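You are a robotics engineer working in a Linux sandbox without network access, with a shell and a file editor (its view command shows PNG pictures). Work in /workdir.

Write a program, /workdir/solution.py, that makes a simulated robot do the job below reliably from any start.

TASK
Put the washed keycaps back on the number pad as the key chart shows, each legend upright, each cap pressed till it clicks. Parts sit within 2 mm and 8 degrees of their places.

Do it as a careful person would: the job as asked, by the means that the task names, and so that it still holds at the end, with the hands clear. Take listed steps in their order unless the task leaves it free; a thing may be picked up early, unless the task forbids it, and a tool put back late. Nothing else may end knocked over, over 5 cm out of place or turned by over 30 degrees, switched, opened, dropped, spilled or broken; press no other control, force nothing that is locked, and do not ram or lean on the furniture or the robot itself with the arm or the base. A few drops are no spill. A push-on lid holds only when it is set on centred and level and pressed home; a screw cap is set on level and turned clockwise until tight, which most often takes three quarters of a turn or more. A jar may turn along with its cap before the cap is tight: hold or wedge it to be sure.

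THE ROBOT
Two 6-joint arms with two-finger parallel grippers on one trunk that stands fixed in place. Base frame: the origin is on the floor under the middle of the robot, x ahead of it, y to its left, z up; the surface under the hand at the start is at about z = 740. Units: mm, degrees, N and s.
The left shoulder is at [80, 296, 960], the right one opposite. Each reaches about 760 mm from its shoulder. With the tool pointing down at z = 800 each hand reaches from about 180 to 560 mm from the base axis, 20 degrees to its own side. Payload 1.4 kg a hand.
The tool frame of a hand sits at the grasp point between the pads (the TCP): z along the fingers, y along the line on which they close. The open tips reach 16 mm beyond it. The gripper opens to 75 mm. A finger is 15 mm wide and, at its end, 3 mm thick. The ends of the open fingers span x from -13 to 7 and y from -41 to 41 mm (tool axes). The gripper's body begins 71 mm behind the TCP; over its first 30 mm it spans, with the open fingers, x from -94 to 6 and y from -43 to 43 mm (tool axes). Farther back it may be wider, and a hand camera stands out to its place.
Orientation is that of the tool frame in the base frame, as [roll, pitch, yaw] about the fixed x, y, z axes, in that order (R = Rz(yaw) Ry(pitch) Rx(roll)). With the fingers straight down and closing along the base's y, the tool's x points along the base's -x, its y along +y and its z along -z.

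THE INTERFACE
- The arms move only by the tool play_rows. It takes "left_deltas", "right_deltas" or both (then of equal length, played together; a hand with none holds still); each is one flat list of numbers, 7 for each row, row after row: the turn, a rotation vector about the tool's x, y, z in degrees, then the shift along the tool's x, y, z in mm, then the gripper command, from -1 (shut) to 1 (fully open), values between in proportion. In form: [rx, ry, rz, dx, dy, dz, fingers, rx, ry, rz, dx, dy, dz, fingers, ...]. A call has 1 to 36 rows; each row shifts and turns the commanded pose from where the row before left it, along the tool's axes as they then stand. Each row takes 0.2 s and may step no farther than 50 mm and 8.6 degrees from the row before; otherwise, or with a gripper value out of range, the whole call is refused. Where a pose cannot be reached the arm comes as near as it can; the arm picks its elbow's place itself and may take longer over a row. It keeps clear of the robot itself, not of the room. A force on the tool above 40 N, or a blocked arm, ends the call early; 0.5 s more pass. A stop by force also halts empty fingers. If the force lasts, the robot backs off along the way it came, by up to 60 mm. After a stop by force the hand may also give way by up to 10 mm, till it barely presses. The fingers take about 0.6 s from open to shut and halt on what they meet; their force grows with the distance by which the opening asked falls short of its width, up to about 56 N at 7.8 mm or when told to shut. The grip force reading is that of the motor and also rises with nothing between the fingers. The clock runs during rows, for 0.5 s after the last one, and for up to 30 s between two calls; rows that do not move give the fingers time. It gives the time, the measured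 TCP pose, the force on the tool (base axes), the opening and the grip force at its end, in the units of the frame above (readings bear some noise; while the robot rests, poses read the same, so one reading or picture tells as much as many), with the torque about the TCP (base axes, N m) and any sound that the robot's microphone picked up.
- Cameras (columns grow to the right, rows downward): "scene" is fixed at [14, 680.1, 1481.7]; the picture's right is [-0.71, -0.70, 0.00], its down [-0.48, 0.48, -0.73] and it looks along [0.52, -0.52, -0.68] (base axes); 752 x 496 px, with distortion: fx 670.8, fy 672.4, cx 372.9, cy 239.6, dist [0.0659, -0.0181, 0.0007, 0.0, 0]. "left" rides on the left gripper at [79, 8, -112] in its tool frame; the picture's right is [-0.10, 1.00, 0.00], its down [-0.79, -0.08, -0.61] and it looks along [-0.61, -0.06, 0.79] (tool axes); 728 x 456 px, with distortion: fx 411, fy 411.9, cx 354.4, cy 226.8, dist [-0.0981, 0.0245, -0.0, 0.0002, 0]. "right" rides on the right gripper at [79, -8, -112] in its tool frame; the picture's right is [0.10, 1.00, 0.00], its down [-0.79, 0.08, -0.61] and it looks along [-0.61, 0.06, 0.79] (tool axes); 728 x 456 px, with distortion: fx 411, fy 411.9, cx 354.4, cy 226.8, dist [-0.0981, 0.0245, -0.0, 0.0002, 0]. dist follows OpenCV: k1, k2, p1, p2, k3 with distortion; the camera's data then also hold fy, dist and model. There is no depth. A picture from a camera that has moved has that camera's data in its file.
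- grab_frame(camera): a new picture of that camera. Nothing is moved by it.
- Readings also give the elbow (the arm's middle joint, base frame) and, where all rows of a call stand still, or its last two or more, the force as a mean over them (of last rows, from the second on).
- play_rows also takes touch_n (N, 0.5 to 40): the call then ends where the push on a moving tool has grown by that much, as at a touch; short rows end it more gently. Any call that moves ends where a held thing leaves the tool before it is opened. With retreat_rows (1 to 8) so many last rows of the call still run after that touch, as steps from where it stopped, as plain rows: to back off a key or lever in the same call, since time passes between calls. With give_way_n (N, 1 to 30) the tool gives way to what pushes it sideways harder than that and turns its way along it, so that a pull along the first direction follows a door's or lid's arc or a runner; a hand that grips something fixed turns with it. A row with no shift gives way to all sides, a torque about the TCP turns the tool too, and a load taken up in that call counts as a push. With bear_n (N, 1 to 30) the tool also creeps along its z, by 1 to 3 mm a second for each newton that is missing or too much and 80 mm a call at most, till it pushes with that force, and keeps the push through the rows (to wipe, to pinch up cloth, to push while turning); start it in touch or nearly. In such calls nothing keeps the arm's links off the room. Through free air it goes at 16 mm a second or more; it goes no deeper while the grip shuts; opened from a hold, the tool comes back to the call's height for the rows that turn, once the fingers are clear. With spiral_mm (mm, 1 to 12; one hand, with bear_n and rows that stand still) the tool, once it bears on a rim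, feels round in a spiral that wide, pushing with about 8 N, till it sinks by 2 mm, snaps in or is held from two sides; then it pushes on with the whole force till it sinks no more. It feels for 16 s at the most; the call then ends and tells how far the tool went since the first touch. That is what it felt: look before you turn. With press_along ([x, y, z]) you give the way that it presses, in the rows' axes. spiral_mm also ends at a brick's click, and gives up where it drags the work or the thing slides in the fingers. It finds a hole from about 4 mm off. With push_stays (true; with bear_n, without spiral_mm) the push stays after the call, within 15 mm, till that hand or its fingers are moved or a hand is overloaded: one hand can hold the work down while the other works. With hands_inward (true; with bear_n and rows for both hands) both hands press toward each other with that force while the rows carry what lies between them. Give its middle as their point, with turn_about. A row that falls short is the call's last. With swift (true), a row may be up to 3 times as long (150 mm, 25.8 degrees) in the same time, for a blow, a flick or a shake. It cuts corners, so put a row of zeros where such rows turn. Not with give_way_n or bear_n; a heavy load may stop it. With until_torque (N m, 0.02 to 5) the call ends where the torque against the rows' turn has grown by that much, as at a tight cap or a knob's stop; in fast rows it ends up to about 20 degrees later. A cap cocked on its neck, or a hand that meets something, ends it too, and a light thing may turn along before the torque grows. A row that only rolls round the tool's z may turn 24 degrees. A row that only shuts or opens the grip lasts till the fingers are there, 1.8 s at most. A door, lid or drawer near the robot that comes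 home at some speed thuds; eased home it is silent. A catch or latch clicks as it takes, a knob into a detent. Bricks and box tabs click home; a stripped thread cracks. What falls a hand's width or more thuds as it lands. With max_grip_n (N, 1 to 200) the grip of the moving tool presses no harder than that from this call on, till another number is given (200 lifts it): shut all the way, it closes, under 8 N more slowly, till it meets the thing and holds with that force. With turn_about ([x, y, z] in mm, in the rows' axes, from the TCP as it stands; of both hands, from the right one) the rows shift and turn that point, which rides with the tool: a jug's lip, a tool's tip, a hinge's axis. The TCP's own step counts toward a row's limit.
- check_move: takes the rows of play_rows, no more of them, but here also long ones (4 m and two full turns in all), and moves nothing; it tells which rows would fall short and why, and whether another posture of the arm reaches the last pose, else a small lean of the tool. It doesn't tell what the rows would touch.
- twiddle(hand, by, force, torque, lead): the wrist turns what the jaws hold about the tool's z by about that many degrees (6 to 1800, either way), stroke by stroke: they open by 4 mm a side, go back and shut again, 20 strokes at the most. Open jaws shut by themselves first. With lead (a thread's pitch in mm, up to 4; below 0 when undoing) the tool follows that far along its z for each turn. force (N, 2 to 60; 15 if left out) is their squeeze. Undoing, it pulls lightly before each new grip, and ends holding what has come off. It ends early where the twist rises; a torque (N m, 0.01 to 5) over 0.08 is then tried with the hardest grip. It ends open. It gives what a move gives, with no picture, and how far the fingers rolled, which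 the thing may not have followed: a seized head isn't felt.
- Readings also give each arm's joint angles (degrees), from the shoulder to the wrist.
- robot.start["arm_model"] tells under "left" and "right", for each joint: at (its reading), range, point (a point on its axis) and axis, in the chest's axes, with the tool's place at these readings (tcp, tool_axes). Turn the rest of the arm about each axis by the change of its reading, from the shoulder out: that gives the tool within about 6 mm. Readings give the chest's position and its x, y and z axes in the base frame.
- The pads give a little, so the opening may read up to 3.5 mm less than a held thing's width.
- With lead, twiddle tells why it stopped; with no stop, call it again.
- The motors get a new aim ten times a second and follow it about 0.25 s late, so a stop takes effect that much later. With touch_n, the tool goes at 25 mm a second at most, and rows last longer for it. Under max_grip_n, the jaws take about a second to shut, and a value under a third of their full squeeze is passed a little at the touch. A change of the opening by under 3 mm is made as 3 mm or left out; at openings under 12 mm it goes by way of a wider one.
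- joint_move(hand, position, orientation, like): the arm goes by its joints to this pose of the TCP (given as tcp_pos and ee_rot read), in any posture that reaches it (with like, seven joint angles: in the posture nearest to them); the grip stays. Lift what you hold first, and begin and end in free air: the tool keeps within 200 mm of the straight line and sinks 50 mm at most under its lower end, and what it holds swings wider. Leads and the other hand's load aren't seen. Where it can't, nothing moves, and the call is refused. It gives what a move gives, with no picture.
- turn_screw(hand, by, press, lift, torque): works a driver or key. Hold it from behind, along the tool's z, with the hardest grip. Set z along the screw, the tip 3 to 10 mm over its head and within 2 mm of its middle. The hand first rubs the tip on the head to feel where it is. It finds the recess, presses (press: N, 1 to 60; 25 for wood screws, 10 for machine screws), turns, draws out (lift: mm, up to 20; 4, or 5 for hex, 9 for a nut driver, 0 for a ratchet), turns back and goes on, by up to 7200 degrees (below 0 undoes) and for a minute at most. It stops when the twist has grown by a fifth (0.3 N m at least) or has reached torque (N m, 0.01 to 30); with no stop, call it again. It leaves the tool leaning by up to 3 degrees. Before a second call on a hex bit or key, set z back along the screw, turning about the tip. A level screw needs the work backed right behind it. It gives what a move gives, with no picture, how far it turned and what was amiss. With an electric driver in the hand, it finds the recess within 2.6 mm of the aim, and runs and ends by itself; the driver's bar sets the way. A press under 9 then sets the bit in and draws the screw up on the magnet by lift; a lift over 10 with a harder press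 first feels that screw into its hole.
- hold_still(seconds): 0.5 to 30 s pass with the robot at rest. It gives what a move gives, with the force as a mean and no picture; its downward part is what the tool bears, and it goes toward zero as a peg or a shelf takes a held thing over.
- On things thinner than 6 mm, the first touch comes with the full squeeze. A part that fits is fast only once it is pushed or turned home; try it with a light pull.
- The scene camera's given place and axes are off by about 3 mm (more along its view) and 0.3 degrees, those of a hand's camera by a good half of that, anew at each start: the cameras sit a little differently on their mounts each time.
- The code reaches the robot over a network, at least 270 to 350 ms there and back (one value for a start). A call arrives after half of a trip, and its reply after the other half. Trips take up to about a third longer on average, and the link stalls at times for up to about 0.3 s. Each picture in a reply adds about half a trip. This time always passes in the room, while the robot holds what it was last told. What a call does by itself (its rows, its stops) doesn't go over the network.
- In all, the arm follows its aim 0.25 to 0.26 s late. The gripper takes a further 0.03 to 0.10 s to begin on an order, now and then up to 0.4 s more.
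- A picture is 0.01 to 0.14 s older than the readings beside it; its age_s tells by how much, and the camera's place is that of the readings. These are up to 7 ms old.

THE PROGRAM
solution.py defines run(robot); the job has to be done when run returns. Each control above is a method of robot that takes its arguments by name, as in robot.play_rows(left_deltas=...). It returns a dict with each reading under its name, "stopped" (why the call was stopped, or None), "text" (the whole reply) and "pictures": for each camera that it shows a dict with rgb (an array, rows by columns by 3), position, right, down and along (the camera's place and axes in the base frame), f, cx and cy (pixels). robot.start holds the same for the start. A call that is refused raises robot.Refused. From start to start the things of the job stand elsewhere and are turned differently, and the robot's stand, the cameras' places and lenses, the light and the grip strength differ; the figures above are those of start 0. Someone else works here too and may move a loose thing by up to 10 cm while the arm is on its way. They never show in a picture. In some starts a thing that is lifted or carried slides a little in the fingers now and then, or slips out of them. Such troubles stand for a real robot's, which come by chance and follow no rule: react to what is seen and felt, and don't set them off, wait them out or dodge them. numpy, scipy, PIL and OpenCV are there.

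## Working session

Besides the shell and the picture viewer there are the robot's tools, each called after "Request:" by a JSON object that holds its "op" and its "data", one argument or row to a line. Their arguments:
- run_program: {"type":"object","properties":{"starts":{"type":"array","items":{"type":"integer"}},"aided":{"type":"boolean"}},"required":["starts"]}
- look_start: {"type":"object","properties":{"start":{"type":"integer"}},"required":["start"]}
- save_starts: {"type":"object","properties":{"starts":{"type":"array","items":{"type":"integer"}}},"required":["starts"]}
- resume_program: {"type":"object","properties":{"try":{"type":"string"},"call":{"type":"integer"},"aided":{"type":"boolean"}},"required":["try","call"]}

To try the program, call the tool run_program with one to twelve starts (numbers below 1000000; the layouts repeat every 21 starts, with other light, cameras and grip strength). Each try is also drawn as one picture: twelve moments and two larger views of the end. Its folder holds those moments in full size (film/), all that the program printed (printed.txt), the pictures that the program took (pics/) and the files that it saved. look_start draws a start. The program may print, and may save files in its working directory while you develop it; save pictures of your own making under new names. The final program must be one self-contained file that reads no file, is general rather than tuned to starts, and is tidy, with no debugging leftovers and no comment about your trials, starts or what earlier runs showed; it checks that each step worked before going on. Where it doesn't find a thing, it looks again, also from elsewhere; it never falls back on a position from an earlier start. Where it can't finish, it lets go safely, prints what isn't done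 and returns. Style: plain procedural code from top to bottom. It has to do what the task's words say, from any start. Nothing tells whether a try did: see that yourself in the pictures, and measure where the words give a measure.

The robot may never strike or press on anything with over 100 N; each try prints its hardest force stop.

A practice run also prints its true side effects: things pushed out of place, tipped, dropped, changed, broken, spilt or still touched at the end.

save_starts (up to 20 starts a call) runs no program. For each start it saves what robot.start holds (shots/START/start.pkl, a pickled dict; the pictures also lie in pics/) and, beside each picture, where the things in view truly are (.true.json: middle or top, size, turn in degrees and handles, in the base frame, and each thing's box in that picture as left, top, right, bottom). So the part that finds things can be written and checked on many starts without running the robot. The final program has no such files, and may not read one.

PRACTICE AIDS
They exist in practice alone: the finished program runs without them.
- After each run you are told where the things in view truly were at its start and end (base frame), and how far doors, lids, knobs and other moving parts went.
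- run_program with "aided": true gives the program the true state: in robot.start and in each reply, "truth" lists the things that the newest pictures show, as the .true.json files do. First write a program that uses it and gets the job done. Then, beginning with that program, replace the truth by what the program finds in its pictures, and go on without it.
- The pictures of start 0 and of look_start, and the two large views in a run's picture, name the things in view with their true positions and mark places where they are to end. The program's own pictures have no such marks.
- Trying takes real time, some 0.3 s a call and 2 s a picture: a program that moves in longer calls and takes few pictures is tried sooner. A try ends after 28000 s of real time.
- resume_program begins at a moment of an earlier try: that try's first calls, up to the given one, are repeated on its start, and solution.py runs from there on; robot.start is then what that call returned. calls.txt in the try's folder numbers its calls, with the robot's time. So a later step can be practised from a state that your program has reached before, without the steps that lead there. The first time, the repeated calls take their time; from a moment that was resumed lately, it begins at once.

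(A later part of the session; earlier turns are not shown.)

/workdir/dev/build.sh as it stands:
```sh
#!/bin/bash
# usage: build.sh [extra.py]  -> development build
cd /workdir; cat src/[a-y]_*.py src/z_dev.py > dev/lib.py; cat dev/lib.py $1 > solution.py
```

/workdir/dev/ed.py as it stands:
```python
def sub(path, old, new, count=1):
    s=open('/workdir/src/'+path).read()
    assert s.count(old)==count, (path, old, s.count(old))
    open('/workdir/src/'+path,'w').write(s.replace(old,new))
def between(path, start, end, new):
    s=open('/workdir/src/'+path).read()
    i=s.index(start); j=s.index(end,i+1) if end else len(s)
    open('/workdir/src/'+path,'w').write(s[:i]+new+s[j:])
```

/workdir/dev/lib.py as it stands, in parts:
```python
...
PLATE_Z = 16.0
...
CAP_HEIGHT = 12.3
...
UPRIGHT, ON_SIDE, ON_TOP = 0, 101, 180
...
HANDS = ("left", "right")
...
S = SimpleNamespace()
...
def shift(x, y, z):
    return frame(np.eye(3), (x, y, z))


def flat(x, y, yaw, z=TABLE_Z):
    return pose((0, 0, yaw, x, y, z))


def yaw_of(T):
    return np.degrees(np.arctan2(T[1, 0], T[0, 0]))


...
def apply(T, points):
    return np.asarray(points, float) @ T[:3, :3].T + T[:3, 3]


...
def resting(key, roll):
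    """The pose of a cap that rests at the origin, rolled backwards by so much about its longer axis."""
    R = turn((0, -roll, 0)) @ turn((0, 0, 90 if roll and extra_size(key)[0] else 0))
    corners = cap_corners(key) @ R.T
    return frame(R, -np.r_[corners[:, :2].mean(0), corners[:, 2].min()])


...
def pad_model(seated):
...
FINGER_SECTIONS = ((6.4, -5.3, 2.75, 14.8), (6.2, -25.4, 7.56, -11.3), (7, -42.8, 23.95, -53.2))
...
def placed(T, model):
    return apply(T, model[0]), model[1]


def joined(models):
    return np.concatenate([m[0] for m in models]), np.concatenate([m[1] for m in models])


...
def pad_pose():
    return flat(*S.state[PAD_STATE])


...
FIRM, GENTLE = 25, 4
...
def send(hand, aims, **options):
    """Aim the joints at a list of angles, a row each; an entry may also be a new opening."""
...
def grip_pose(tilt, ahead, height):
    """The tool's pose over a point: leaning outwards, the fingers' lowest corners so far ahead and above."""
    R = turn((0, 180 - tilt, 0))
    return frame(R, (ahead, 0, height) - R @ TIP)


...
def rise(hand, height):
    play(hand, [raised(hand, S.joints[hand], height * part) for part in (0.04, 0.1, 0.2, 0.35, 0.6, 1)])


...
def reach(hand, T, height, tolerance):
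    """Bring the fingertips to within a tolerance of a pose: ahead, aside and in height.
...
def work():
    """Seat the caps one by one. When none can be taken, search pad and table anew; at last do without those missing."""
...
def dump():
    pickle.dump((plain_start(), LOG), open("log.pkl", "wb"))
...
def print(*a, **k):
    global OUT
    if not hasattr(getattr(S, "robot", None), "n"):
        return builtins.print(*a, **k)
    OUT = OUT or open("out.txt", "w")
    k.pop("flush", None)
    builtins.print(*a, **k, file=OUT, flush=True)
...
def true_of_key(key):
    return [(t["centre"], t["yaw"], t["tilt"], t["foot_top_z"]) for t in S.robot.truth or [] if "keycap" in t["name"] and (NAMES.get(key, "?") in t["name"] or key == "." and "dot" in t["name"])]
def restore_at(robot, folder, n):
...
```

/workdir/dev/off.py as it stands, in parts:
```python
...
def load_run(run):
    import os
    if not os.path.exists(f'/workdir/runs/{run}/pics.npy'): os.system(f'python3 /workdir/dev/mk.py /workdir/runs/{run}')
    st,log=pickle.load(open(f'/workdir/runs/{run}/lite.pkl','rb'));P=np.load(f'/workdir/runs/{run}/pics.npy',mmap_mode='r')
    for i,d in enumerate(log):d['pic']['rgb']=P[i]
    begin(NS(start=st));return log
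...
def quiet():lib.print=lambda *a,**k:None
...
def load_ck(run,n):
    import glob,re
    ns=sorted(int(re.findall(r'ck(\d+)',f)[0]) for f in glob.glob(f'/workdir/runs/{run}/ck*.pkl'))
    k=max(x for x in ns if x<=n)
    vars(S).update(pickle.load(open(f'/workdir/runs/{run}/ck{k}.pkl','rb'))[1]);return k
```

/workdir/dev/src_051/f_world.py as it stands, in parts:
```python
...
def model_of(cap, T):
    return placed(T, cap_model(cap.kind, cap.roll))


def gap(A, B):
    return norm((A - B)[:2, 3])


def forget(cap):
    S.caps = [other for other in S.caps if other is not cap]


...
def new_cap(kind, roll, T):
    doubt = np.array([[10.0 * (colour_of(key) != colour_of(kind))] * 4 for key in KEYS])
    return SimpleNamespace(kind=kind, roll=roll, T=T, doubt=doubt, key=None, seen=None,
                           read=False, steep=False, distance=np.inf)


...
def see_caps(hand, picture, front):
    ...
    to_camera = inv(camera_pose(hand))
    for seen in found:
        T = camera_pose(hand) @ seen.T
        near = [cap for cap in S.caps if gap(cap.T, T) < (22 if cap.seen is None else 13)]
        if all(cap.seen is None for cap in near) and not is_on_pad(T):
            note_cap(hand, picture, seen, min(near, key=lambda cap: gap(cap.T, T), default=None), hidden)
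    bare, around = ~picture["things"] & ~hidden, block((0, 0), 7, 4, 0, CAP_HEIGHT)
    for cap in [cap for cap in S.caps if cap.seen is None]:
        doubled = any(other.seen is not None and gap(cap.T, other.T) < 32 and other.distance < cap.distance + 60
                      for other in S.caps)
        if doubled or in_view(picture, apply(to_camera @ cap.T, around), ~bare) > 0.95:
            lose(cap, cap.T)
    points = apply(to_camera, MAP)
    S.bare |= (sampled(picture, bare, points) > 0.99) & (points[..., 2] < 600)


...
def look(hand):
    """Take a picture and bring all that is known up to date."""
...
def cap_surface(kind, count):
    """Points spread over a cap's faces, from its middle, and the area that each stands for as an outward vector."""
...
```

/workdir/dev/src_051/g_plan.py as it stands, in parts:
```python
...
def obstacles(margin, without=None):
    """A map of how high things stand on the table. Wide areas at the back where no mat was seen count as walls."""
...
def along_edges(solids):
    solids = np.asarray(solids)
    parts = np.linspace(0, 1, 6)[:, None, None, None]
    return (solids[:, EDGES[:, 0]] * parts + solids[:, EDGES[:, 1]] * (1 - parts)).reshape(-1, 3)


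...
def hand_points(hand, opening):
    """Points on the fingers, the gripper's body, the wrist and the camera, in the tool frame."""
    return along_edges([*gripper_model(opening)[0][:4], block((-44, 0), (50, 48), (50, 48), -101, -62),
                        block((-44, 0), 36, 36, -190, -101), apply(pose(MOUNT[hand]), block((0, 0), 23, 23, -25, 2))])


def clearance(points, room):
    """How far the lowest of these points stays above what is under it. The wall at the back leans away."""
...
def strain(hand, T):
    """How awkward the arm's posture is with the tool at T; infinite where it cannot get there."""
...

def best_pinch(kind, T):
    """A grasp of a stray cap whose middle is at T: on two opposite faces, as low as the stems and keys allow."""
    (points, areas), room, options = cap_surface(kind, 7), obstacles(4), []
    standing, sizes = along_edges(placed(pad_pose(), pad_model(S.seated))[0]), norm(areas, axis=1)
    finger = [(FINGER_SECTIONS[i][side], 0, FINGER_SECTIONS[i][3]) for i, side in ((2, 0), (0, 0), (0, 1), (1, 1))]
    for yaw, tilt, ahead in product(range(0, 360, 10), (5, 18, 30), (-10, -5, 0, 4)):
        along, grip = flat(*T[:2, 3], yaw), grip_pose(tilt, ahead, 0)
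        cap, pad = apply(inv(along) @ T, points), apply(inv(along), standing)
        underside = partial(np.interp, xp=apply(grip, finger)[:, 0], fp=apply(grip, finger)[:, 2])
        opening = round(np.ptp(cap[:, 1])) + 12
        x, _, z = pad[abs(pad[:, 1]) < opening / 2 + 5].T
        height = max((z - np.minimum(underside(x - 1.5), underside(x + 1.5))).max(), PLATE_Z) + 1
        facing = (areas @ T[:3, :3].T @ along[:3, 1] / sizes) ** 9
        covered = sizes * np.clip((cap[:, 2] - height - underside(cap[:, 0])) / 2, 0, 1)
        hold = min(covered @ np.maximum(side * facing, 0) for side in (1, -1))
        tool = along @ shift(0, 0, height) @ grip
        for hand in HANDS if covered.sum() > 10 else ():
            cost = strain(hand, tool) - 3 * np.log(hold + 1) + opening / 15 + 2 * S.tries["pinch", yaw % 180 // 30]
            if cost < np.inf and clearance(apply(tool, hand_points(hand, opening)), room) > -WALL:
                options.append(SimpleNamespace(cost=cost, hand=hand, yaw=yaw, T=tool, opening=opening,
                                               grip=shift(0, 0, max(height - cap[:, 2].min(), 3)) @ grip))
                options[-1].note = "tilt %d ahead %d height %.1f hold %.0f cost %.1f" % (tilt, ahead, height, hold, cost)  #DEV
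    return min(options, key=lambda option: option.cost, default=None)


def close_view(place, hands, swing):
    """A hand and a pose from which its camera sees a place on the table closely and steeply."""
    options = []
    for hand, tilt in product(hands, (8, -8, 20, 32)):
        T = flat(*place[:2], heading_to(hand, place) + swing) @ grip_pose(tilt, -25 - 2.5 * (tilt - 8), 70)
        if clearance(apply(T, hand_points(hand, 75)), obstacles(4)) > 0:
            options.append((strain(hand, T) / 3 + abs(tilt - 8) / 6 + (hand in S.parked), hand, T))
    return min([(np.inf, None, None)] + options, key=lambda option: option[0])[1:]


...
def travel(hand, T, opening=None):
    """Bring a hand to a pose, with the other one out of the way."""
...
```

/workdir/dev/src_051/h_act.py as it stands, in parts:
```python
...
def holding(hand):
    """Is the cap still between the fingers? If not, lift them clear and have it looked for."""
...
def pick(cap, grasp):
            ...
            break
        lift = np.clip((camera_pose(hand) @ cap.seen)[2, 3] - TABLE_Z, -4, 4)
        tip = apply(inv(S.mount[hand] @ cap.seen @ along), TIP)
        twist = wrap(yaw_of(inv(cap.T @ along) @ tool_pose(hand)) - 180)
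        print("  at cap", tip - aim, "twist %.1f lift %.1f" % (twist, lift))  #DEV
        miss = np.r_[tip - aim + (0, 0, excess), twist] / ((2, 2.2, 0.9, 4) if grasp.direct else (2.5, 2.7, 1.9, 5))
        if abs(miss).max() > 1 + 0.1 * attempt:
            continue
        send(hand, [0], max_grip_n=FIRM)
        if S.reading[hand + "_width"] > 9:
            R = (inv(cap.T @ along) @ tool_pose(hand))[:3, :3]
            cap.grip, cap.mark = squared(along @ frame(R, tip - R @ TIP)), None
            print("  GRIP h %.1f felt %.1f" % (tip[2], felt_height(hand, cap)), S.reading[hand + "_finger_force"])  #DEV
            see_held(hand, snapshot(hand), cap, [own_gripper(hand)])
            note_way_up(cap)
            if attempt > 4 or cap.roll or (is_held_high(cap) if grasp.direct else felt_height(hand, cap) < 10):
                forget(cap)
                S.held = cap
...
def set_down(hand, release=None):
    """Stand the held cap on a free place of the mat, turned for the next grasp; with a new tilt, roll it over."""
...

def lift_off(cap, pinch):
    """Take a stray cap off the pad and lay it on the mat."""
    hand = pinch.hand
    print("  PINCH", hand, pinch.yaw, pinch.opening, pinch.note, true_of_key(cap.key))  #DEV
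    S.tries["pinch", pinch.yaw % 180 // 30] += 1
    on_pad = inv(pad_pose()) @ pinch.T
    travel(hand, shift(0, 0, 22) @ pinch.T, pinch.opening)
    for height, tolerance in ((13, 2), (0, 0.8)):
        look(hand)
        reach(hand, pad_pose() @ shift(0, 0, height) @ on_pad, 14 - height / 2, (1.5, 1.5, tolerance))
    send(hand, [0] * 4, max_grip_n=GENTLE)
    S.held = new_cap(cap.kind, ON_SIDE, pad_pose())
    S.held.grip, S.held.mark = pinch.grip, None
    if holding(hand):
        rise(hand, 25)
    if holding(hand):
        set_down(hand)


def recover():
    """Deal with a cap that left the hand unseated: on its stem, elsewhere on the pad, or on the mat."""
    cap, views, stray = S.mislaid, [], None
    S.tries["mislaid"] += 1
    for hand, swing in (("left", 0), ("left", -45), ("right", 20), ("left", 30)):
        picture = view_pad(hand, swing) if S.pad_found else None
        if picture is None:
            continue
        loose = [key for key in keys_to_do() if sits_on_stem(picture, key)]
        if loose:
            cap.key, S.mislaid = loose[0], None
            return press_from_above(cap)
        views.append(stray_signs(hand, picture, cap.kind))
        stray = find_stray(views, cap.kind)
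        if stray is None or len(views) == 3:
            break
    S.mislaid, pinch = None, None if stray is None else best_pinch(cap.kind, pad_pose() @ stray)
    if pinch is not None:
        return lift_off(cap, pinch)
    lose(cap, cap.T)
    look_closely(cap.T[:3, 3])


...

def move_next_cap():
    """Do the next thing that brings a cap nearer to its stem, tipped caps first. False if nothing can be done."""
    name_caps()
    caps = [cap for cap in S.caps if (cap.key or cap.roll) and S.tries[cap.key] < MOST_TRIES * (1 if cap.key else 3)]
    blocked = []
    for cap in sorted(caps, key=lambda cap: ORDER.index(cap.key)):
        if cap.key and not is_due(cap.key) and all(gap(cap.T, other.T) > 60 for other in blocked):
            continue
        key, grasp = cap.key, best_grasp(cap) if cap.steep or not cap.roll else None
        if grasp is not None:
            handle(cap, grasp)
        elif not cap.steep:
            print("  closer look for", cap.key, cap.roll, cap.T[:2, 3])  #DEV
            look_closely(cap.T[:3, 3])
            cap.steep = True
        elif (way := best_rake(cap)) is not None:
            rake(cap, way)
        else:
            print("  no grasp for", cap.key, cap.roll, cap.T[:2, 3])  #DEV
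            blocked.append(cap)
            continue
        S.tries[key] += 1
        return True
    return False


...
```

```bash
cd /workdir && python - <<'E'
import sys; sys.path.insert(0,'dev')
from ed import *
sub('f_world.py','''        doubled = any(other.seen is not None and gap(cap.T, other.T) < 32 and other.distance < cap.distance + 60
                      for other in S.caps)''','''        doubled = any(other.seen is not None and gap(cap.T, other.T) < 32
                      and other.distance < max(cap.distance + 60, 380) for other in S.caps)''')
sub('h_act.py','''        send(hand, [0], max_grip_n=FIRM)
        if S.reading''','''        if grasp.turned % 90:
            send(hand, [0] * 4, max_grip_n=GENTLE)
        else:
            send(hand, [0], max_grip_n=FIRM)
        if S.reading''')
between('g_plan.py','def best_pinch','def close_view','''def best_pinch(kind, T):
    """A grasp of a cap that lies anyhow with its middle at T: on two opposite faces, as low as things around allow."""
    (points, areas), room, options = cap_surface(kind, 7), obstacles(4), []
    around = [placed(pad_pose(), pad_model(S.seated))] + [model_of(cap, cap.T) for cap in S.caps if gap(cap.T, T) > 12]
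    case = apply(pad_pose(), list(product(range(-57, 70, 3), range(-47, 48, 2), [PLATE_Z])))
    standing, sizes = np.r_[along_edges(joined(around)[0]), case], norm(areas, axis=1)
    finger = [(FINGER_SECTIONS[i][side], 0, FINGER_SECTIONS[i][3]) for i, side in ((2, 0), (0, 0), (0, 1), (1, 1))]
    for yaw, tilt, ahead in product(range(0, 360, 10), (5, 18, 30), (-10, -5, 0, 4)):
        along, grip = flat(*T[:2, 3], yaw), grip_pose(tilt, ahead, 0)
        cap, others = apply(inv(along) @ T, points), apply(inv(along), standing)
        underside = partial(np.interp, xp=apply(grip, finger)[:, 0], fp=apply(grip, finger)[:, 2])
        opening = round(np.ptp(cap[:, 1])) + 12
        x, _, z = others[abs(others[:, 1]) < opening / 2 + 5].T
        height = (z - np.minimum(underside(x - 1.5), underside(x + 1.5))).max(initial=3) + 1
        facing = (areas @ T[:3, :3].T @ along[:3, 1] / sizes) ** 9
        covered = sizes * np.clip((cap[:, 2] - height - underside(cap[:, 0])) / 2, 0, 1)
        hold = min(covered @ np.maximum(side * facing, 0) for side in (1, -1))
        tool = along @ shift(0, 0, height) @ grip
        for hand in HANDS if covered.sum() > 10 else ():
            cost = strain(hand, tool) - 3 * np.log(hold + 1) + opening / 15 + 2 * S.tries["pinch", yaw % 180 // 30]
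            body = hand_points(hand, opening)
            if cost < np.inf and clearance(apply(tool, body[body[:, 2] < -30]), room) > 2:
                options.append(SimpleNamespace(cost=cost, hand=hand, yaw=yaw, T=tool, opening=opening,
                                               grip=shift(0, 0, max(height - cap[:, 2].min(), 3)) @ grip))
                options[-1].note = "tilt %d ahead %d height %.1f hold %.0f cost %.1f" % (tilt, ahead, height, hold, cost)  #DEV
    return min(options, key=lambda option: option.cost, default=None)


''')
between('h_act.py','def lift_off','def recover','''def pinch_out(cap, pinch, landmark):
    """Take a cap that lies on the pad or hemmed in, aiming by a landmark's pose, and lay it on a free place."""
    hand, relative = pinch.hand, inv(landmark()) @ pinch.T
    print("  PINCH", hand, pinch.yaw, pinch.opening, pinch.note, true_of_key(cap.key))  #DEV
    S.tries["pinch", pinch.yaw % 180 // 30] += 1
    travel(hand, shift(0, 0, 26) @ pinch.T, pinch.opening)
    for height, tolerance in ((16, 2), (0, 0.8)):
        look(hand)
        reach(hand, shift(0, 0, height) @ landmark() @ relative, 17 - height / 2, (1.5, 1.5, tolerance))
    send(hand, [0] * 4, max_grip_n=GENTLE)
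    forget(cap)
    S.held = new_cap(cap.kind, ON_SIDE, landmark())
    S.held.grip, S.held.mark = pinch.grip, None
    if holding(hand):
        rise(hand, 25)
    if holding(hand):
        set_down(hand)


''')
sub('h_act.py','return lift_off(cap, pinch)','return pinch_out(cap, pinch, pad_pose)')
sub('h_act.py','''        S.tries[key] += 1
        return True
    return False
''','''        S.tries[key] += 1
        return True
    return any(free_hemmed_in(cap) for cap in blocked)
''')
sub('h_act.py','''def move_next_cap():''','''def free_hemmed_in(cap):
    """The last resort for a cap that leaves no room for a usual grasp. False if there is none for a pinch either."""
    pinch = best_pinch(cap.kind, cap.T @ resting(cap.kind, cap.roll) @ shift(0, 0, CAP_HEIGHT / 2))
    if pinch is not None:
        S.tries[cap.key] += 1
        pinch_out(cap, pinch, lambda: cap.T)
    return pinch is not None


def move_next_cap():''')
E
cat dev/r3.py; bash dev/build.sh dev/r1.py; python - <<'E'
import sys; sys.path.insert(0,'dev')
from off import *
quiet()
load_run('052_start35');print(load_ck('052_start35',620))
for c in S.caps:
    if c.roll:
        t0=time.time();p=best_pinch(c.kind,c.T@resting(c.kind,c.roll)@shift(0,0,CAP_HEIGHT/2));print(c.T[:2,3],yaw_of(c.T),p and (p.hand,p.yaw,p.opening,p.note),time.time()-t0)
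E
ls runs/052_start35/ck6[01]*
```

```text
def run(robot):
    restore_at(robot, "045_start6", 417)
    recover()
    dump()
    builtins.print("".join(l for l in open("out.txt") if any(w in l for w in ("tip at", "pushed", "PRESSED", "SEATED"))))
619
[609.22 187.42] 34.18943213863196 ('left', 30, 31, 'tilt 30 ahead 0 height 4.0 hold 44 cost -8.8') 0.2454075813293457
runs/052_start35/ck617.pkl
runs/052_start35/ck619.pkl
```

```bash
cd /workdir && cat > dev/r3.py <<'E'
STOP_AFTER = 99
def run(robot):
    restore_at(robot, "052_start35", 617)
    try:
        work()
    finally:
        dump()
    builtins.print("END", len(S.seated))
E
bash dev/build.sh dev/r3.py; sed -n 615,620p runs/052_start35/calls.txt | cut -c1-100
```

```text
615 1389.8 s play_rows
616 1393.8 s play_rows
617 1394.1 s grab_frame
618 1399.3 s play_rows
619 1399.7 s grab_frame
620 1404.6 s play_rows
```

Request:
{"op": "resume_program", "data": {
  "try": "052_start35",
  "call": 617,
  "aided": true
}}

```text
start 35: the program ran to its end; ended at 1548 s after 70 calls; force stops 0; side effects: none; picture: runs/053_start35/film.png
truly, at the start (base frame, mm): num lock keycap middle [507.0, 236.0, 746.0], turned 80.0 degrees; slash keycap middle [650.0, 358.0, 746.0], turned 82.0 degrees; star keycap middle [381.0, 191.0, 746.0], turned 101.0 degrees; minus keycap middle [481.0, -131.0, 746.0], turned -155.0 degrees; digit seven keycap middle [620.0, 140.0, 746.0], turned 172.0 degrees; digit eight keycap middle [334.0, 277.0, 746.0], turned -40.0 degrees; digit nine keycap middle [457.0, 239.0, 746.0], turned -103.0 degrees; plus keycap middle [568.0, 4.0, 746.0], turned 65.0 degrees; digit four keycap middle [327.0, 121.0, 746.0], turned 64.0 degrees; digit five keycap middle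 [428.0, 149.0, 746.0], turned -66.0 degrees; digit six keycap middle [517.0, 444.0, 746.0], turned 75.0 degrees; digit one keycap middle [722.0, 426.0, 746.0], turned -17.0 degrees; digit two keycap middle [632.0, 90.0, 746.0], turned 139.0 degrees; digit three keycap middle [363.0, 236.0, 746.0], turned -17.0 degrees; enter keycap middle [517.0, 318.0, 746.0], turned 65.0 degrees; digit zero keycap middle [466.0, 54.0, 746.0], turned 132.0 degrees
truly, at the end (base frame, mm): num lock keycap middle [562.0, 177.0, 770.0], turned -92.0 degrees; slash keycap middle [562.0, 158.0, 770.0], turned -89.0 degrees; star keycap middle [562.0, 139.0, 770.0], turned -89.0 degrees; minus keycap middle [562.0, 120.0, 770.0], turned -89.0 degrees; digit seven keycap middle [543.0, 177.0, 770.0], turned -89.0 degrees; digit eight keycap middle [543.0, 158.0, 770.0], turned -90.0 degrees; digit nine keycap middle [543.0, 139.0, 770.0], turned -88.0 degrees; plus keycap middle [534.0, 119.0, 770.0], turned -90.0 degrees; digit four keycap middle [524.0, 177.0, 770.0], turned -92.0 degrees; digit five keycap middle [524.0, 157.0, 770.0], turned -88.0 degrees; digit six keycap middle [524.0, 138.0, 770.0], turned -90.0 degrees; digit one keycap middle [505.0, 176.0, 770.0], turned -89.0 degrees; digit two keycap middle [505.0, 157.0, 770.0], turned -88.0 degrees; digit three keycap middle [505.0, 138.0, 770.0], turned -87.0 degrees; enter keycap middle [496.0, 119.0, 770.0], turned -89.0 degrees; digit zero keycap middle [486.0, 167.0, 770.0], turned -91.0 degrees
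END 17
```

```bash
cd /workdir && python dev/s3.py runs/053_start35; sed -i 's/617/284/; s/STOP_AFTER = 99/STOP_AFTER = 8/' dev/r3.py; bash dev/build.sh dev/r3.py; ls runs/052_start35/ck28*
```

```text
== runs/053_start35 calls 686 ng(None) PINCH#0() DOWN lose 
None #633: hv(l,0,45,r180>-28) a G5.4/1.5 DOWN lose 
None #650: hv(l,0,41,r101>-30) a G6.0/0.5 DOWN lose [7] 
runs/052_start35/ck285.pkl
```

Request:
{"op": "resume_program", "data": {
  "try": "052_start35",
  "call": 285,
  "aided": true
}}

```text
start 35: the program ran to its end; ended at 872 s after 103 calls; force stops 0; side effects: none; picture: runs/054_start35/film.png
truly, at the start (base frame, mm): num lock keycap middle [507.0, 236.0, 746.0], turned 80.0 degrees; slash keycap middle [650.0, 358.0, 746.0], turned 82.0 degrees; star keycap middle [381.0, 191.0, 746.0], turned 101.0 degrees; minus keycap middle [481.0, -131.0, 746.0], turned -155.0 degrees; digit seven keycap middle [620.0, 140.0, 746.0], turned 172.0 degrees; digit eight keycap middle [334.0, 277.0, 746.0], turned -40.0 degrees; digit nine keycap middle [457.0, 239.0, 746.0], turned -103.0 degrees; plus keycap middle [568.0, 4.0, 746.0], turned 65.0 degrees; digit four keycap middle [327.0, 121.0, 746.0], turned 64.0 degrees; digit five keycap middle [428.0, 149.0, 746.0], turned -66.0 degrees; digit six keycap middle [517.0, 444.0, 746.0], turned 75.0 degrees; digit one keycap middle [722.0, 426.0, 746.0], turned -17.0 degrees; digit two keycap middle [632.0, 90.0, 746.0], turned 139.0 degrees; digit three keycap middle [363.0, 236.0, 746.0], turned -17.0 degrees; enter keycap middle [517.0, 318.0, 746.0], turned 65.0 degrees; digit zero keycap middle [466.0, 54.0, 746.0], turned 132.0 degrees
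truly, at the end (base frame, mm): num lock keycap middle [562.0, 178.0, 770.0], turned -93.0 degrees; slash keycap middle [562.0, 159.0, 770.0], turned -90.0 degrees; star keycap middle [562.0, 140.0, 770.0], turned -90.0 degrees; minus keycap middle [562.0, 121.0, 770.0], turned -90.0 degrees; digit seven keycap middle [620.0, 140.0, 746.0], turned 172.0 degrees; digit eight keycap middle [543.0, 159.0, 770.0], turned -91.0 degrees; digit nine keycap middle [543.0, 140.0, 770.0], turned -88.0 degrees; plus keycap middle [534.0, 121.0, 770.0], turned -91.0 degrees; digit four keycap middle [327.0, 121.0, 746.0], turned 64.0 degrees; digit five keycap middle [524.0, 159.0, 770.0], turned -89.0 degrees; digit six keycap middle [524.0, 140.0, 770.0], turned -90.0 degrees; digit one keycap middle [722.0, 426.0, 746.0], turned -17.0 degrees; digit two keycap middle [632.0, 90.0, 746.0], turned 139.0 degrees; digit three keycap middle [363.0, 236.0, 746.0], turned -17.0 degrees; enter keycap middle [517.0, 318.0, 746.0], turned 65.0 degrees; digit zero keycap middle [466.0, 54.0, 746.0], turned 132.0 degrees
truly, parts that move: digit zero switch stem slides from 0 (shut) to 3 (open) mm: -0 at the start, -0 to -0 on the way, -0 at the end; digit one switch stem slides from 0 (shut) to 3 (open) mm: -0 at the start, -0 to -0 on the way, -0 at the end
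END 8
```

```bash
cd /workdir && ls && ls runs | tail -20 && python dev/s3.py runs/054_start35 | tail -60
```

```text
dev
final.py
pics
runs
shots
solution.py
src
start0
051_start1
051_start10
051_start16
051_start19
051_start3
051_start7
052_start30
052_start31
052_start32
052_start33
052_start35
052_start37
052_start38
052_start42
052_start43
052_start44
052_start45
052_start46
053_start35
054_start35
== runs/054_start35 calls 386 
8 #0:543,159,770/t0 hv(l,0,24) lose E16 
6 #321:517,444,746/t0 hv(l,0,20) a G6.4/6.5 R DOWN E2 [6] [5] 
```

```bash
cd /workdir && wc -l src/*.py && cat src/i_run.py
```

```text
  149 src/a_geom.py
  220 src/b_edges.py
  260 src/c_motion.py
  168 src/d_see.py
   82 src/e_legend.py
  321 src/f_world.py
  283 src/g_plan.py
  467 src/h_act.py
   43 src/i_run.py
   76 src/z_dev.py
 2069 total

def inspect_pad():
    """Check each legend on the finished pad, with the other hand's camera too if need be. Bare stems are done again."""
    S.doubtful = set(S.seated)
    for hand in sorted(HANDS, key=lambda hand: hand in S.parked):
        picture = view_pad(hand) if S.doubtful else None
        if picture is not None:
            S.doubtful = {key for key in S.doubtful if not sits_on_stem(picture, key)}
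            S.seated -= {key for key in S.doubtful if stem_shows(picture, key)}


def clear_hands():
    """Put down what is still held, and take both hands away."""
    for hand in set(HANDS) - S.parked:
        renew_aim(hand)
        if holding(hand):
            set_down(hand)
        elif S.opening[hand] == 0:
            let_go(hand, S.reading[hand + "_width"] + 4)
        park(hand)


def run(robot):
    begin(robot)
    for hand in HANDS:
        calibrate(hand, developed(robot.start["pictures"][hand]))
    for _ in range(3):
        try:
            survey()
            work()
            inspect_pad()
        except Exception as error:
            print("Interrupted:", repr(error))
            print(__import__("traceback").format_exc())  #DEV
            S.fresh = dict.fromkeys(HANDS, 0)
        clear_hands()
        if not keys_to_do():
            break
    print(f"{len(S.seated)} of {len(KEYS)} caps are on their stems.")
    for note, keys in (("Not put back:", set(KEYS) - S.seated), ("Pressed, but no click heard:", S.silent & S.seated),
                       ("Legend not made out at the end:", S.doubtful & S.seated)):
        if keys:
            print(note, *sorted(keys))
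```

```bash
cd /workdir && cat src/h_act.py
```

```text
# ---------------------------------------------------------------- searching the table

def search_area():
    radius = np.min([norm((COARSE - arm_base(hand))[..., :2], axis=2) for hand in HANDS], axis=0)
    return 1.0 * ((radius < 760) & (COARSE[..., 0] > 220) & (abs(COARSE[..., 1] - 80) < 500))


def survey_views():
    """Poses from which to look over the table, and how well each shows each part of it."""
    views = []
    for hand in HANDS:
        picture, mount = S.robot.start["pictures"][hand], pose(MOUNT[hand])
        shown = ~outline_mask(picture, apply(inv(mount), gripper_model(75)[0]), 15)
        shown = np.pad(shown[20:-20, 20:-20], 20)
        for inward in range(-24, 41, 8):
            for radius, tilt in ((280, -15), (400, -5), (485, 14), (500, 28)):
                T = over_table(hand, -inward if hand == "left" else inward, radius, tilt, 115)
                points = apply(inv(T @ mount), COARSE)
                sharpness = np.clip((470 - norm(points, axis=2)) / 200, 0, 1)
                views.append(SimpleNamespace(hand=hand, T=T, shows=sampled(picture, shown, points) * sharpness))
    return views


def views_in_reach():
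    return [view for view in S.views if strain(view.hand, view.T) < np.inf]


def look_from(view):
    travel(view.hand, view.T, 75)
    look(view.hand)
    S.unknown *= 1 - 0.85 * view.shows


def look_at(hand, place):
    """Look from where this hand sees a place on the table best."""
    near = norm(COARSE[..., :2] - place, axis=2) < 90
    look_from(max((view for view in views_in_reach() if view.hand == hand), key=lambda view: view.shows[near].sum()))


def explore():
    """Look where most is still unknown; False if no view would show much."""
    def worth(view):
        return (view.shows * S.unknown).sum() * (0.6 if view.hand in S.parked else 1)

    view = max(views_in_reach(), key=lambda view: worth(view) / (800 + norm((view.T - S.read[view.hand])[:3, 3])))
    print("EXPLORE", view.hand, view.T[:3, 3], "worth %.0f" % worth(view), "caps", len(S.caps))  #DEV
    if worth(view) < 12:
        return False
    look_from(view)
    return True


def find_pad():
    """Look for the pad: first where it was last seen, or else in the middle of the table."""
    place = pad_pose()[:2, 3] if S.state[PAD_STATE].any() else COARSE[S.unknown > 0][:, :2].mean(0)
    look_at("left", place)
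    S.unknown[norm(COARSE[..., :2] - place, axis=2) < 200] += 0 if S.pad_found else 1
    while not S.pad_found and explore():
        pass


def look_closely(place, hands=HANDS, swing=0):
    hand, T = close_view(place, hands, swing)
    if hand is None:
        return None
    travel(hand, T, 75)
    return look(hand)


def view_pad(hand, swing=0):
    """Look at the whole pad from above. Gives the picture if the pad was found in it."""
    picture = look_closely(pad_pose()[:3, 3], [hand], swing)
    return None if S.pad_seen is None else picture


def find_caps_missing():
    while sum(cap.distance < 450 for cap in S.caps) < len(KEYS) - len(S.seated) and explore():
        pass


def survey():
    """Find the pad, with both hands' cameras."""
    find_pad()
    for hand in HANDS if S.pad_found else ():
        view_pad(hand)


# ---------------------------------------------------------------- handling a cap

def holding(hand):
    """Is the cap still between the fingers? If not, lift them clear and have it looked for."""
    if S.held is not None and (S.reading[hand + "_width"] < 9 or "left the tool" in S.reading["text"]):
        print("   DROPPED", S.held.key, true_of_key(S.held.key))  #DEV
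        S.held.T = tool_pose(hand) @ shift(*TIP)
        S.mislaid, S.held = S.held, None
        lose(S.mislaid, S.mislaid.T)
        rise(hand, 25)
    return S.held is not None


def hover_over(cap, grasp):
    """Look at a cap from just above until it is clear how to take it. Gives that grasp."""
    for _ in range(3):
        print("  hover", cap.key, grasp.hand, grasp.turned, grasp.tilt, "cost %.1f" % grasp.cost, cap.T[:2, 3], "yaw %.0f" % yaw_of(cap.T), cap.roll, grasp.release)  #DEV
        S.tries[cap.key, grasp.hand, grasp.turned, grasp.tilt] += 1
        travel(grasp.hand, shift(0, 0, 32) @ cap.T @ grasp.grip, wide_opening(cap, grasp.turned))
        key, turns = cap.key, set(upright_turns(cap))
        look(grasp.hand)
        if is_listed(cap) and cap.seen is None and not cap.roll:
            lose(cap, cap.T)
        if not is_listed(cap) or cap.key != key:
            return None
        if turns == set(upright_turns(cap)) and easiest(cap, cap.T, obstacles(3, cap), [grasp]):
            return grasp
        grasp = best_grasp(cap)
        if grasp is None:
            break
    return None


def is_held_high(cap):
    """Is the cap held level and so high on its sides that the fingers will fit between the keys?"""
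    ahead, aside, height = apply(cap.grip, TIP)
    return cap.seen is not None and 7.8 < height < 10.2 and abs(ahead + aside) < 3 and abs(cap.grip[2, 1]) < 0.1


def pick(cap, grasp):
    """Take a cap from the mat, checking in pictures where the fingers stand and then how they hold it."""
    hand, along, lift, excess = grasp.hand, flat(0, 0, grasp.turned, 0), 0, 0
    opening, aim = wide_opening(cap, grasp.turned), apply(inv(along) @ grasp.grip, TIP)
    tolerance = (1.3, 1.5, 0.6) if grasp.direct else (1.6, 1.8, 1.1)
    for attempt in range(7):
        reach(hand, shift(0, 0, lift - excess) @ cap.T @ grasp.grip, 9, tolerance)
        look(hand)
        if cap.roll and cap.seen is None:
            cap.seen = inv(camera_pose(hand)) @ cap.T
        if not is_listed(cap) or cap.seen is None:
            break
        lift = np.clip((camera_pose(hand) @ cap.seen)[2, 3] - TABLE_Z, -4, 4)
        tip = apply(inv(S.mount[hand] @ cap.seen @ along), TIP)
        twist = wrap(yaw_of(inv(cap.T @ along) @ tool_pose(hand)) - 180)
        print("  at cap", tip - aim, "twist %.1f lift %.1f" % (twist, lift))  #DEV
        miss = np.r_[tip - aim + (0, 0, excess), twist] / ((2, 2.2, 0.9, 4) if grasp.direct else (2.5, 2.7, 1.9, 5))
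        if abs(miss).max() > 1 + 0.1 * attempt:
            continue
        if grasp.turned % 90:
            send(hand, [0] * 4, max_grip_n=GENTLE)
        else:
            send(hand, [0], max_grip_n=FIRM)
        if S.reading[hand + "_width"] > 9:
            R = (inv(cap.T @ along) @ tool_pose(hand))[:3, :3]
            cap.grip, cap.mark = squared(along @ frame(R, tip - R @ TIP)), None
            print("  GRIP h %.1f felt %.1f" % (tip[2], felt_height(hand, cap)), S.reading[hand + "_finger_force"])  #DEV
            see_held(hand, snapshot(hand), cap, [own_gripper(hand)])
            note_way_up(cap)
            if attempt > 4 or cap.roll or (is_held_high(cap) if grasp.direct else felt_height(hand, cap) < 10):
                forget(cap)
                S.held = cap
                break
            excess = np.clip(0.7 * (felt_height(hand, cap) - tip[2]), -1.5, 1.5)
        send(hand, [opening])
    rise(hand, 22)
    if cap.roll and is_listed(cap):
        lose(cap, cap.T)
    return holding(hand)


def let_go(hand, opening):
    send(hand, [min(opening, 75)])
    S.held, S.opening[hand] = None, S.reading[hand + "_width"]
    rise(hand, 30)


def set_down(hand, release=None):
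    """Stand the held cap on a free place of the mat, turned for the next grasp; with a new tilt, roll it over."""
    cap = S.held
    for _ in range(3):
        place = set_down_place(cap, hand, cap.grip, obstacles(4), release)[1]
        if place is None:
            place, release = cap.T, None
        print("  set down", cap.key, hand, place[:2, 3], "yaw %.0f" % yaw_of(place), release)  #DEV
        travel(hand, shift(0, 0, 22) @ place @ rolled(cap, cap.grip, release))
        if not holding(hand):
            return
        look(hand)
        if all(norm((other.T - place)[:2, 3]) > 30 for other in S.caps):
            break
    lower(hand, place @ rolled(cap, cap.grip, release), 6)
    if not holding(hand):
        return
    ease_off(hand)
    let_go(hand, S.reading[hand + "_width"] + 22)
    if cap.roll:
        lose(cap, place)
        look_closely(place[:3, 3])
    else:
        cap.T, cap.distance = place, 200
        S.caps.append(cap)


def rake(cap, way):
    """Draw a cap that is too far out to be gripped nearer, pressing lightly on it with the shut fingers."""
    for height in (45, 30):
        print("  RAKE", cap.key, way.hand, "cost %.1f" % way.cost, cap.T[:2, 3], apply(way.T, TIP), way.T[:3, 2], true_of_key(cap.key))  #DEV
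        travel(way.hand, shift(0, 0, height) @ way.T, 0)
        look(way.hand)
        hand, way = way.hand, best_rake(cap) if is_listed(cap) else None
        if way is None or way.hand != hand:
            return
    reach(hand, shift(0, 0, 14) @ way.T, 10, (2, 2, 4))
    lower(hand, way.T, 6)
    steps = [way.way * part - (0, 0, min(8 + 50 * part, 18)) for part in np.linspace(0.06, 1, 13)]
    play(hand, [joints_for(hand, shift(*step) @ way.T) for step in steps])
    rise(hand, 35)
    lose(cap, cap.T)
    look_closely(cap.T[:3, 3] + way.way)


# ---------------------------------------------------------------- seating a cap

def is_due(key):
    """Each row is filled from the right, because between two seated caps the opening fingers would jam."""
    return all(other in S.seated or S.tries[other] >= MOST_TRIES for other, (row, column) in CHART.items()
               if column < CHART[key][1] and abs(row - CHART[key][0]) < 1)


def can_seat(hand):
    """If the held cap is known for sure and held so that this hand can seat it, turn its frame upright."""
    cap = S.held
    if not (cap.key and is_due(cap.key) and is_held_high(cap) and is_sure(cap) and S.pad_found):
        return False
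    for turned in upright_turns(cap):
        grip = flat(0, 0, -turned, 0) @ cap.grip
        if abs(wrap(yaw_of(grip) - 180)) < 20 and strain(hand, pad_pose() @ seat(cap.key) @ grip) < np.inf:
            cap.grip, cap.doubt = grip, np.roll(cap.doubt, -turned // 90, axis=1)
            cap.T, cap.mark = cap.T @ flat(0, 0, turned, 0), turn((0, 0, -turned))[:2, :2] @ cap.mark
            return True
    return False


def off_seat(hand):
    """How the held cap is turned and shifted from its seat in the last picture."""
    off = six(inv(S.held.grip @ S.mount[hand] @ S.pad_seen @ seat(S.held.key)))
    print("  off seat", off, "F", S.reading[hand + "_force"], true_of_key(S.held.key))  #DEV
    return off


def sees_pad(hand, pressing=False):
    """Look, and tell whether the pad was found. A pressing arm bends, so nothing is learnt about it then."""
    known = S.state, S.doubt.copy()
    look(hand)
    if pressing:
        S.state, S.doubt = known
    return S.pad_seen is not None


def takes_stem(key, off):
    """Under a light push, has the cap sunk as deep as only its socket allows? Distance is hard to see."""
    ray = inv(S.pad_seen @ seat(key))[:3, 3]
    ray, miss = ray / norm(ray), off[3:] + (0, 0, 2.0)
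    return abs(miss @ ray) < 3 and norm(np.cross(miss, ray)) < 1.3


def click(hand):
    """Press harder and harder until a click is heard."""
    for force in (14, 20, 27):
        if not S.clicked and not S.reading["stopped"]:
            push(hand, force)
            print("  pushed", force, S.clicked)  #DEV


def seat_cap(hand):
    """Set the held cap on its stem and press it till it clicks.

    If it misses, the next descent allows for that. It stays in the hand if it may have been twisted by a neighbour."""
    cap, aim, lead = S.held, np.array([-0.2, 0]), np.array([-0.7, 0])
    above = lambda place, height: pad_pose() @ shift(*place, height) @ seat(cap.key) @ cap.grip
    travel(hand, above(aim, 25))
    mishap(hand)  #DEV
    if holding(hand):
        look(hand)
    S.clicked = False
    for attempt in range(7):
        if not holding(hand) or not can_seat(hand):
            return
        reach(hand, above(aim, 16), 7, (0.8, 0.7, 2))
        off = off_seat(hand) if holding(hand) and sees_pad(hand) else None
        if (off is None or not is_held_high(cap) or norm(off[3:5] - aim) > 1.1 + 0.12 * attempt
                or norm(off[:3]) > 4 + 0.3 * attempt):
            continue
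        lower(hand, above(lead, 0), 7, FIRM)
        off = off_seat(hand) if not S.clicked and holding(hand) and sees_pad(hand, pressing=True) else None
        on_stem = off is not None and takes_stem(cap.key, off)
        if on_stem and SKIP_CLICK:  #DEV
            ease_off(hand); let_go(hand, max(S.reading[hand + "_width"], 13) + 3.3)  #DEV
            cap.T, S.mislaid = pad_pose(), cap; S.tries["mislaid"] = 0  #DEV
            return  #DEV
        if on_stem:
            click(hand)
        ease_off(hand)
        if on_stem or S.clicked:
            let_go(hand, max(S.reading[hand + "_width"], 13) + 3.3)
            cap.T, S.mislaid = pad_pose(), None if S.clicked else cap
            return confirm(hand, cap) if S.clicked else None
        print("  NOT SEATED")  #DEV
        if holding(hand):
            rise(hand, 24)
        if off is None or off[5] > 4:
            return
        lead = lead - np.clip(0.35 * off[3:5], -0.8, 0.8)


def confirm(hand, cap):
    """Check from above that a pressed cap stands on its stem."""
    S.seated.add(cap.key)
    S.silent = S.silent - {cap.key} if S.clicked else S.silent | {cap.key}
    picture = view_pad(hand)
    print("  SEATED", cap.key, picture is not None and sits_on_stem(picture, cap.key), "clicked", S.clicked, S.match, true_of_key(cap.key))  #DEV
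    if picture and not (sits_on_stem(picture, cap.key) or S.clicked and not stem_shows(picture, cap.key)):
        S.seated.remove(cap.key)
        S.mislaid = cap


def press_from_above(cap):
    """Click a cap that sits loosely on its stem, with the shut fingers. Off its middle they would only tilt it."""
    grasp, lead, S.clicked = seating_grasps(cap.key)[0], np.array([-1.2, 0]), False
    hand, pressing = grasp.hand, grip_pose(grasp.tilt, 0, CAP_HEIGHT)
    above = lambda height: pad_pose() @ shift(*lead, height) @ seat(cap.key) @ pressing
    travel(hand, above(22), 0)
    for attempt in range(6):
        for _ in range(2):
            look(hand)
            reach(hand, above(9), 7, (1, 1, 2))
        lower(hand, above(0), 7)
        if sees_pad(hand, pressing=True):
            miss = apply(inv(S.mount[hand] @ S.pad_seen @ seat(cap.key)), TIP)[:2]
            print("  tip at", miss, lead, true_of_key(cap.key))  #DEV
            lead = lead - np.clip(0.6 * miss, -2, 2)
            if norm(miss) < 1.8 + 0.2 * attempt:
                click(hand)
        ease_off(hand)
        rise(hand, 20)
        if S.clicked:
            break
    print("  PRESSED", cap.key, S.clicked, attempt)  #DEV
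    confirm(hand, cap)


def pinch_out(cap, pinch, landmark):
    """Take a cap that lies on the pad or hemmed in, aiming by a landmark's pose, and lay it on a free place."""
    hand, relative = pinch.hand, inv(landmark()) @ pinch.T
    print("  PINCH", hand, pinch.yaw, pinch.opening, pinch.note, true_of_key(cap.key))  #DEV
    S.tries["pinch", pinch.yaw % 180 // 30] += 1
    travel(hand, shift(0, 0, 26) @ pinch.T, pinch.opening)
    for height, tolerance in ((16, 2), (0, 0.8)):
        look(hand)
        reach(hand, shift(0, 0, height) @ landmark() @ relative, 17 - height / 2, (1.5, 1.5, tolerance))
    send(hand, [0] * 4, max_grip_n=GENTLE)
    forget(cap)
    S.held = new_cap(cap.kind, ON_SIDE, landmark())
    S.held.grip, S.held.mark = pinch.grip, None
    if holding(hand):
        rise(hand, 25)
    if holding(hand):
        set_down(hand)


def recover():
    """Deal with a cap that left the hand unseated: on its stem, elsewhere on the pad, or on the mat."""
    cap, views, stray = S.mislaid, [], None
    S.tries["mislaid"] += 1
    for hand, swing in (("left", 0), ("left", -45), ("right", 20), ("left", 30)):
        picture = view_pad(hand, swing) if S.pad_found else None
        if picture is None:
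            continue
        loose = [key for key in keys_to_do() if sits_on_stem(picture, key)]
        if loose:
            cap.key, S.mislaid = loose[0], None
            return press_from_above(cap)
        views.append(stray_signs(hand, picture, cap.kind))
        stray = find_stray(views, cap.kind)
        if stray is None or len(views) == 3:
            break
    S.mislaid, pinch = None, None if stray is None else best_pinch(cap.kind, pad_pose() @ stray)
    if pinch is not None:
        return pinch_out(cap, pinch, pad_pose)
    lose(cap, cap.T)
    look_closely(cap.T[:3, 3])


# ---------------------------------------------------------------- the job

ORDER = (None, "-", "*", "/", "Num", "+", "9", "8", "7", "6", "5", "4", "Enter", "3", "2", "1", ".", "0")
MOST_TRIES = 16


def handle(cap, grasp):
    """Take a cap and seat it; if it cannot be seated yet, stand it on a better place."""
    print("CAP", cap.key, "time %.0f" % S.reading["time_s"], true_of_key(cap.key))  #DEV
    grasp = hover_over(cap, grasp)
    if grasp is not None and pick(cap, grasp) and can_seat(grasp.hand):
        seat_cap(grasp.hand)
    if S.held is not None:
        set_down(grasp.hand, grasp.release)


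def free_hemmed_in(cap):
    """The last resort for a cap that leaves no room for a usual grasp. False if there is none for a pinch either."""
    pinch = best_pinch(cap.kind, cap.T @ resting(cap.kind, cap.roll) @ shift(0, 0, CAP_HEIGHT / 2))
    if pinch is not None:
        S.tries[cap.key] += 1
        pinch_out(cap, pinch, lambda: cap.T)
    return pinch is not None


def move_next_cap():
    """Do the next thing that brings a cap nearer to its stem, tipped caps first. False if nothing can be done."""
    name_caps()
    caps = [cap for cap in S.caps if (cap.key or cap.roll) and S.tries[cap.key] < MOST_TRIES * (1 if cap.key else 3)]
    blocked = []
    for cap in sorted(caps, key=lambda cap: ORDER.index(cap.key)):
        if cap.key and not is_due(cap.key) and all(gap(cap.T, other.T) > 60 for other in blocked):
            continue
        key, grasp = cap.key, best_grasp(cap) if cap.steep or not cap.roll else None
        if grasp is not None:
            handle(cap, grasp)
        elif not cap.steep:
            print("  closer look for", cap.key, cap.roll, cap.T[:2, 3])  #DEV
            look_closely(cap.T[:3, 3])
            cap.steep = True
        elif (way := best_rake(cap)) is not None:
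            rake(cap, way)
        else:
            print("  no grasp for", cap.key, cap.roll, cap.T[:2, 3])  #DEV
            blocked.append(cap)
            continue
        S.tries[key] += 1
        return True
    return any(free_hemmed_in(cap) for cap in blocked)


def keys_to_do():
    return [key for key in KEYS if key not in S.seated and S.tries[key] < MOST_TRIES]


def work():
    """Seat the caps one by one. When none can be taken, search pad and table anew; at last do without those missing."""
    searches = 0
    while keys_to_do():
        checkpoint()  #DEV
        if len(S.seated) >= STOP_AFTER:  #DEV
            break  #DEV
        if not S.pad_found:
            find_pad()
        if S.pad_found and S.mislaid is not None and S.tries["mislaid"] < 25:
            recover()
            continue
        find_caps_missing()
        if S.pad_found and move_next_cap() or explore():
            continue
        searches += 1
        if searches < 3:
            S.unknown, S.mislaid = search_area(), new_cap(keys_to_do()[0], UPRIGHT, pad_pose())
        else:
            S.tries.update({key: MOST_TRIES for key in keys_to_do() if is_due(key)})
```

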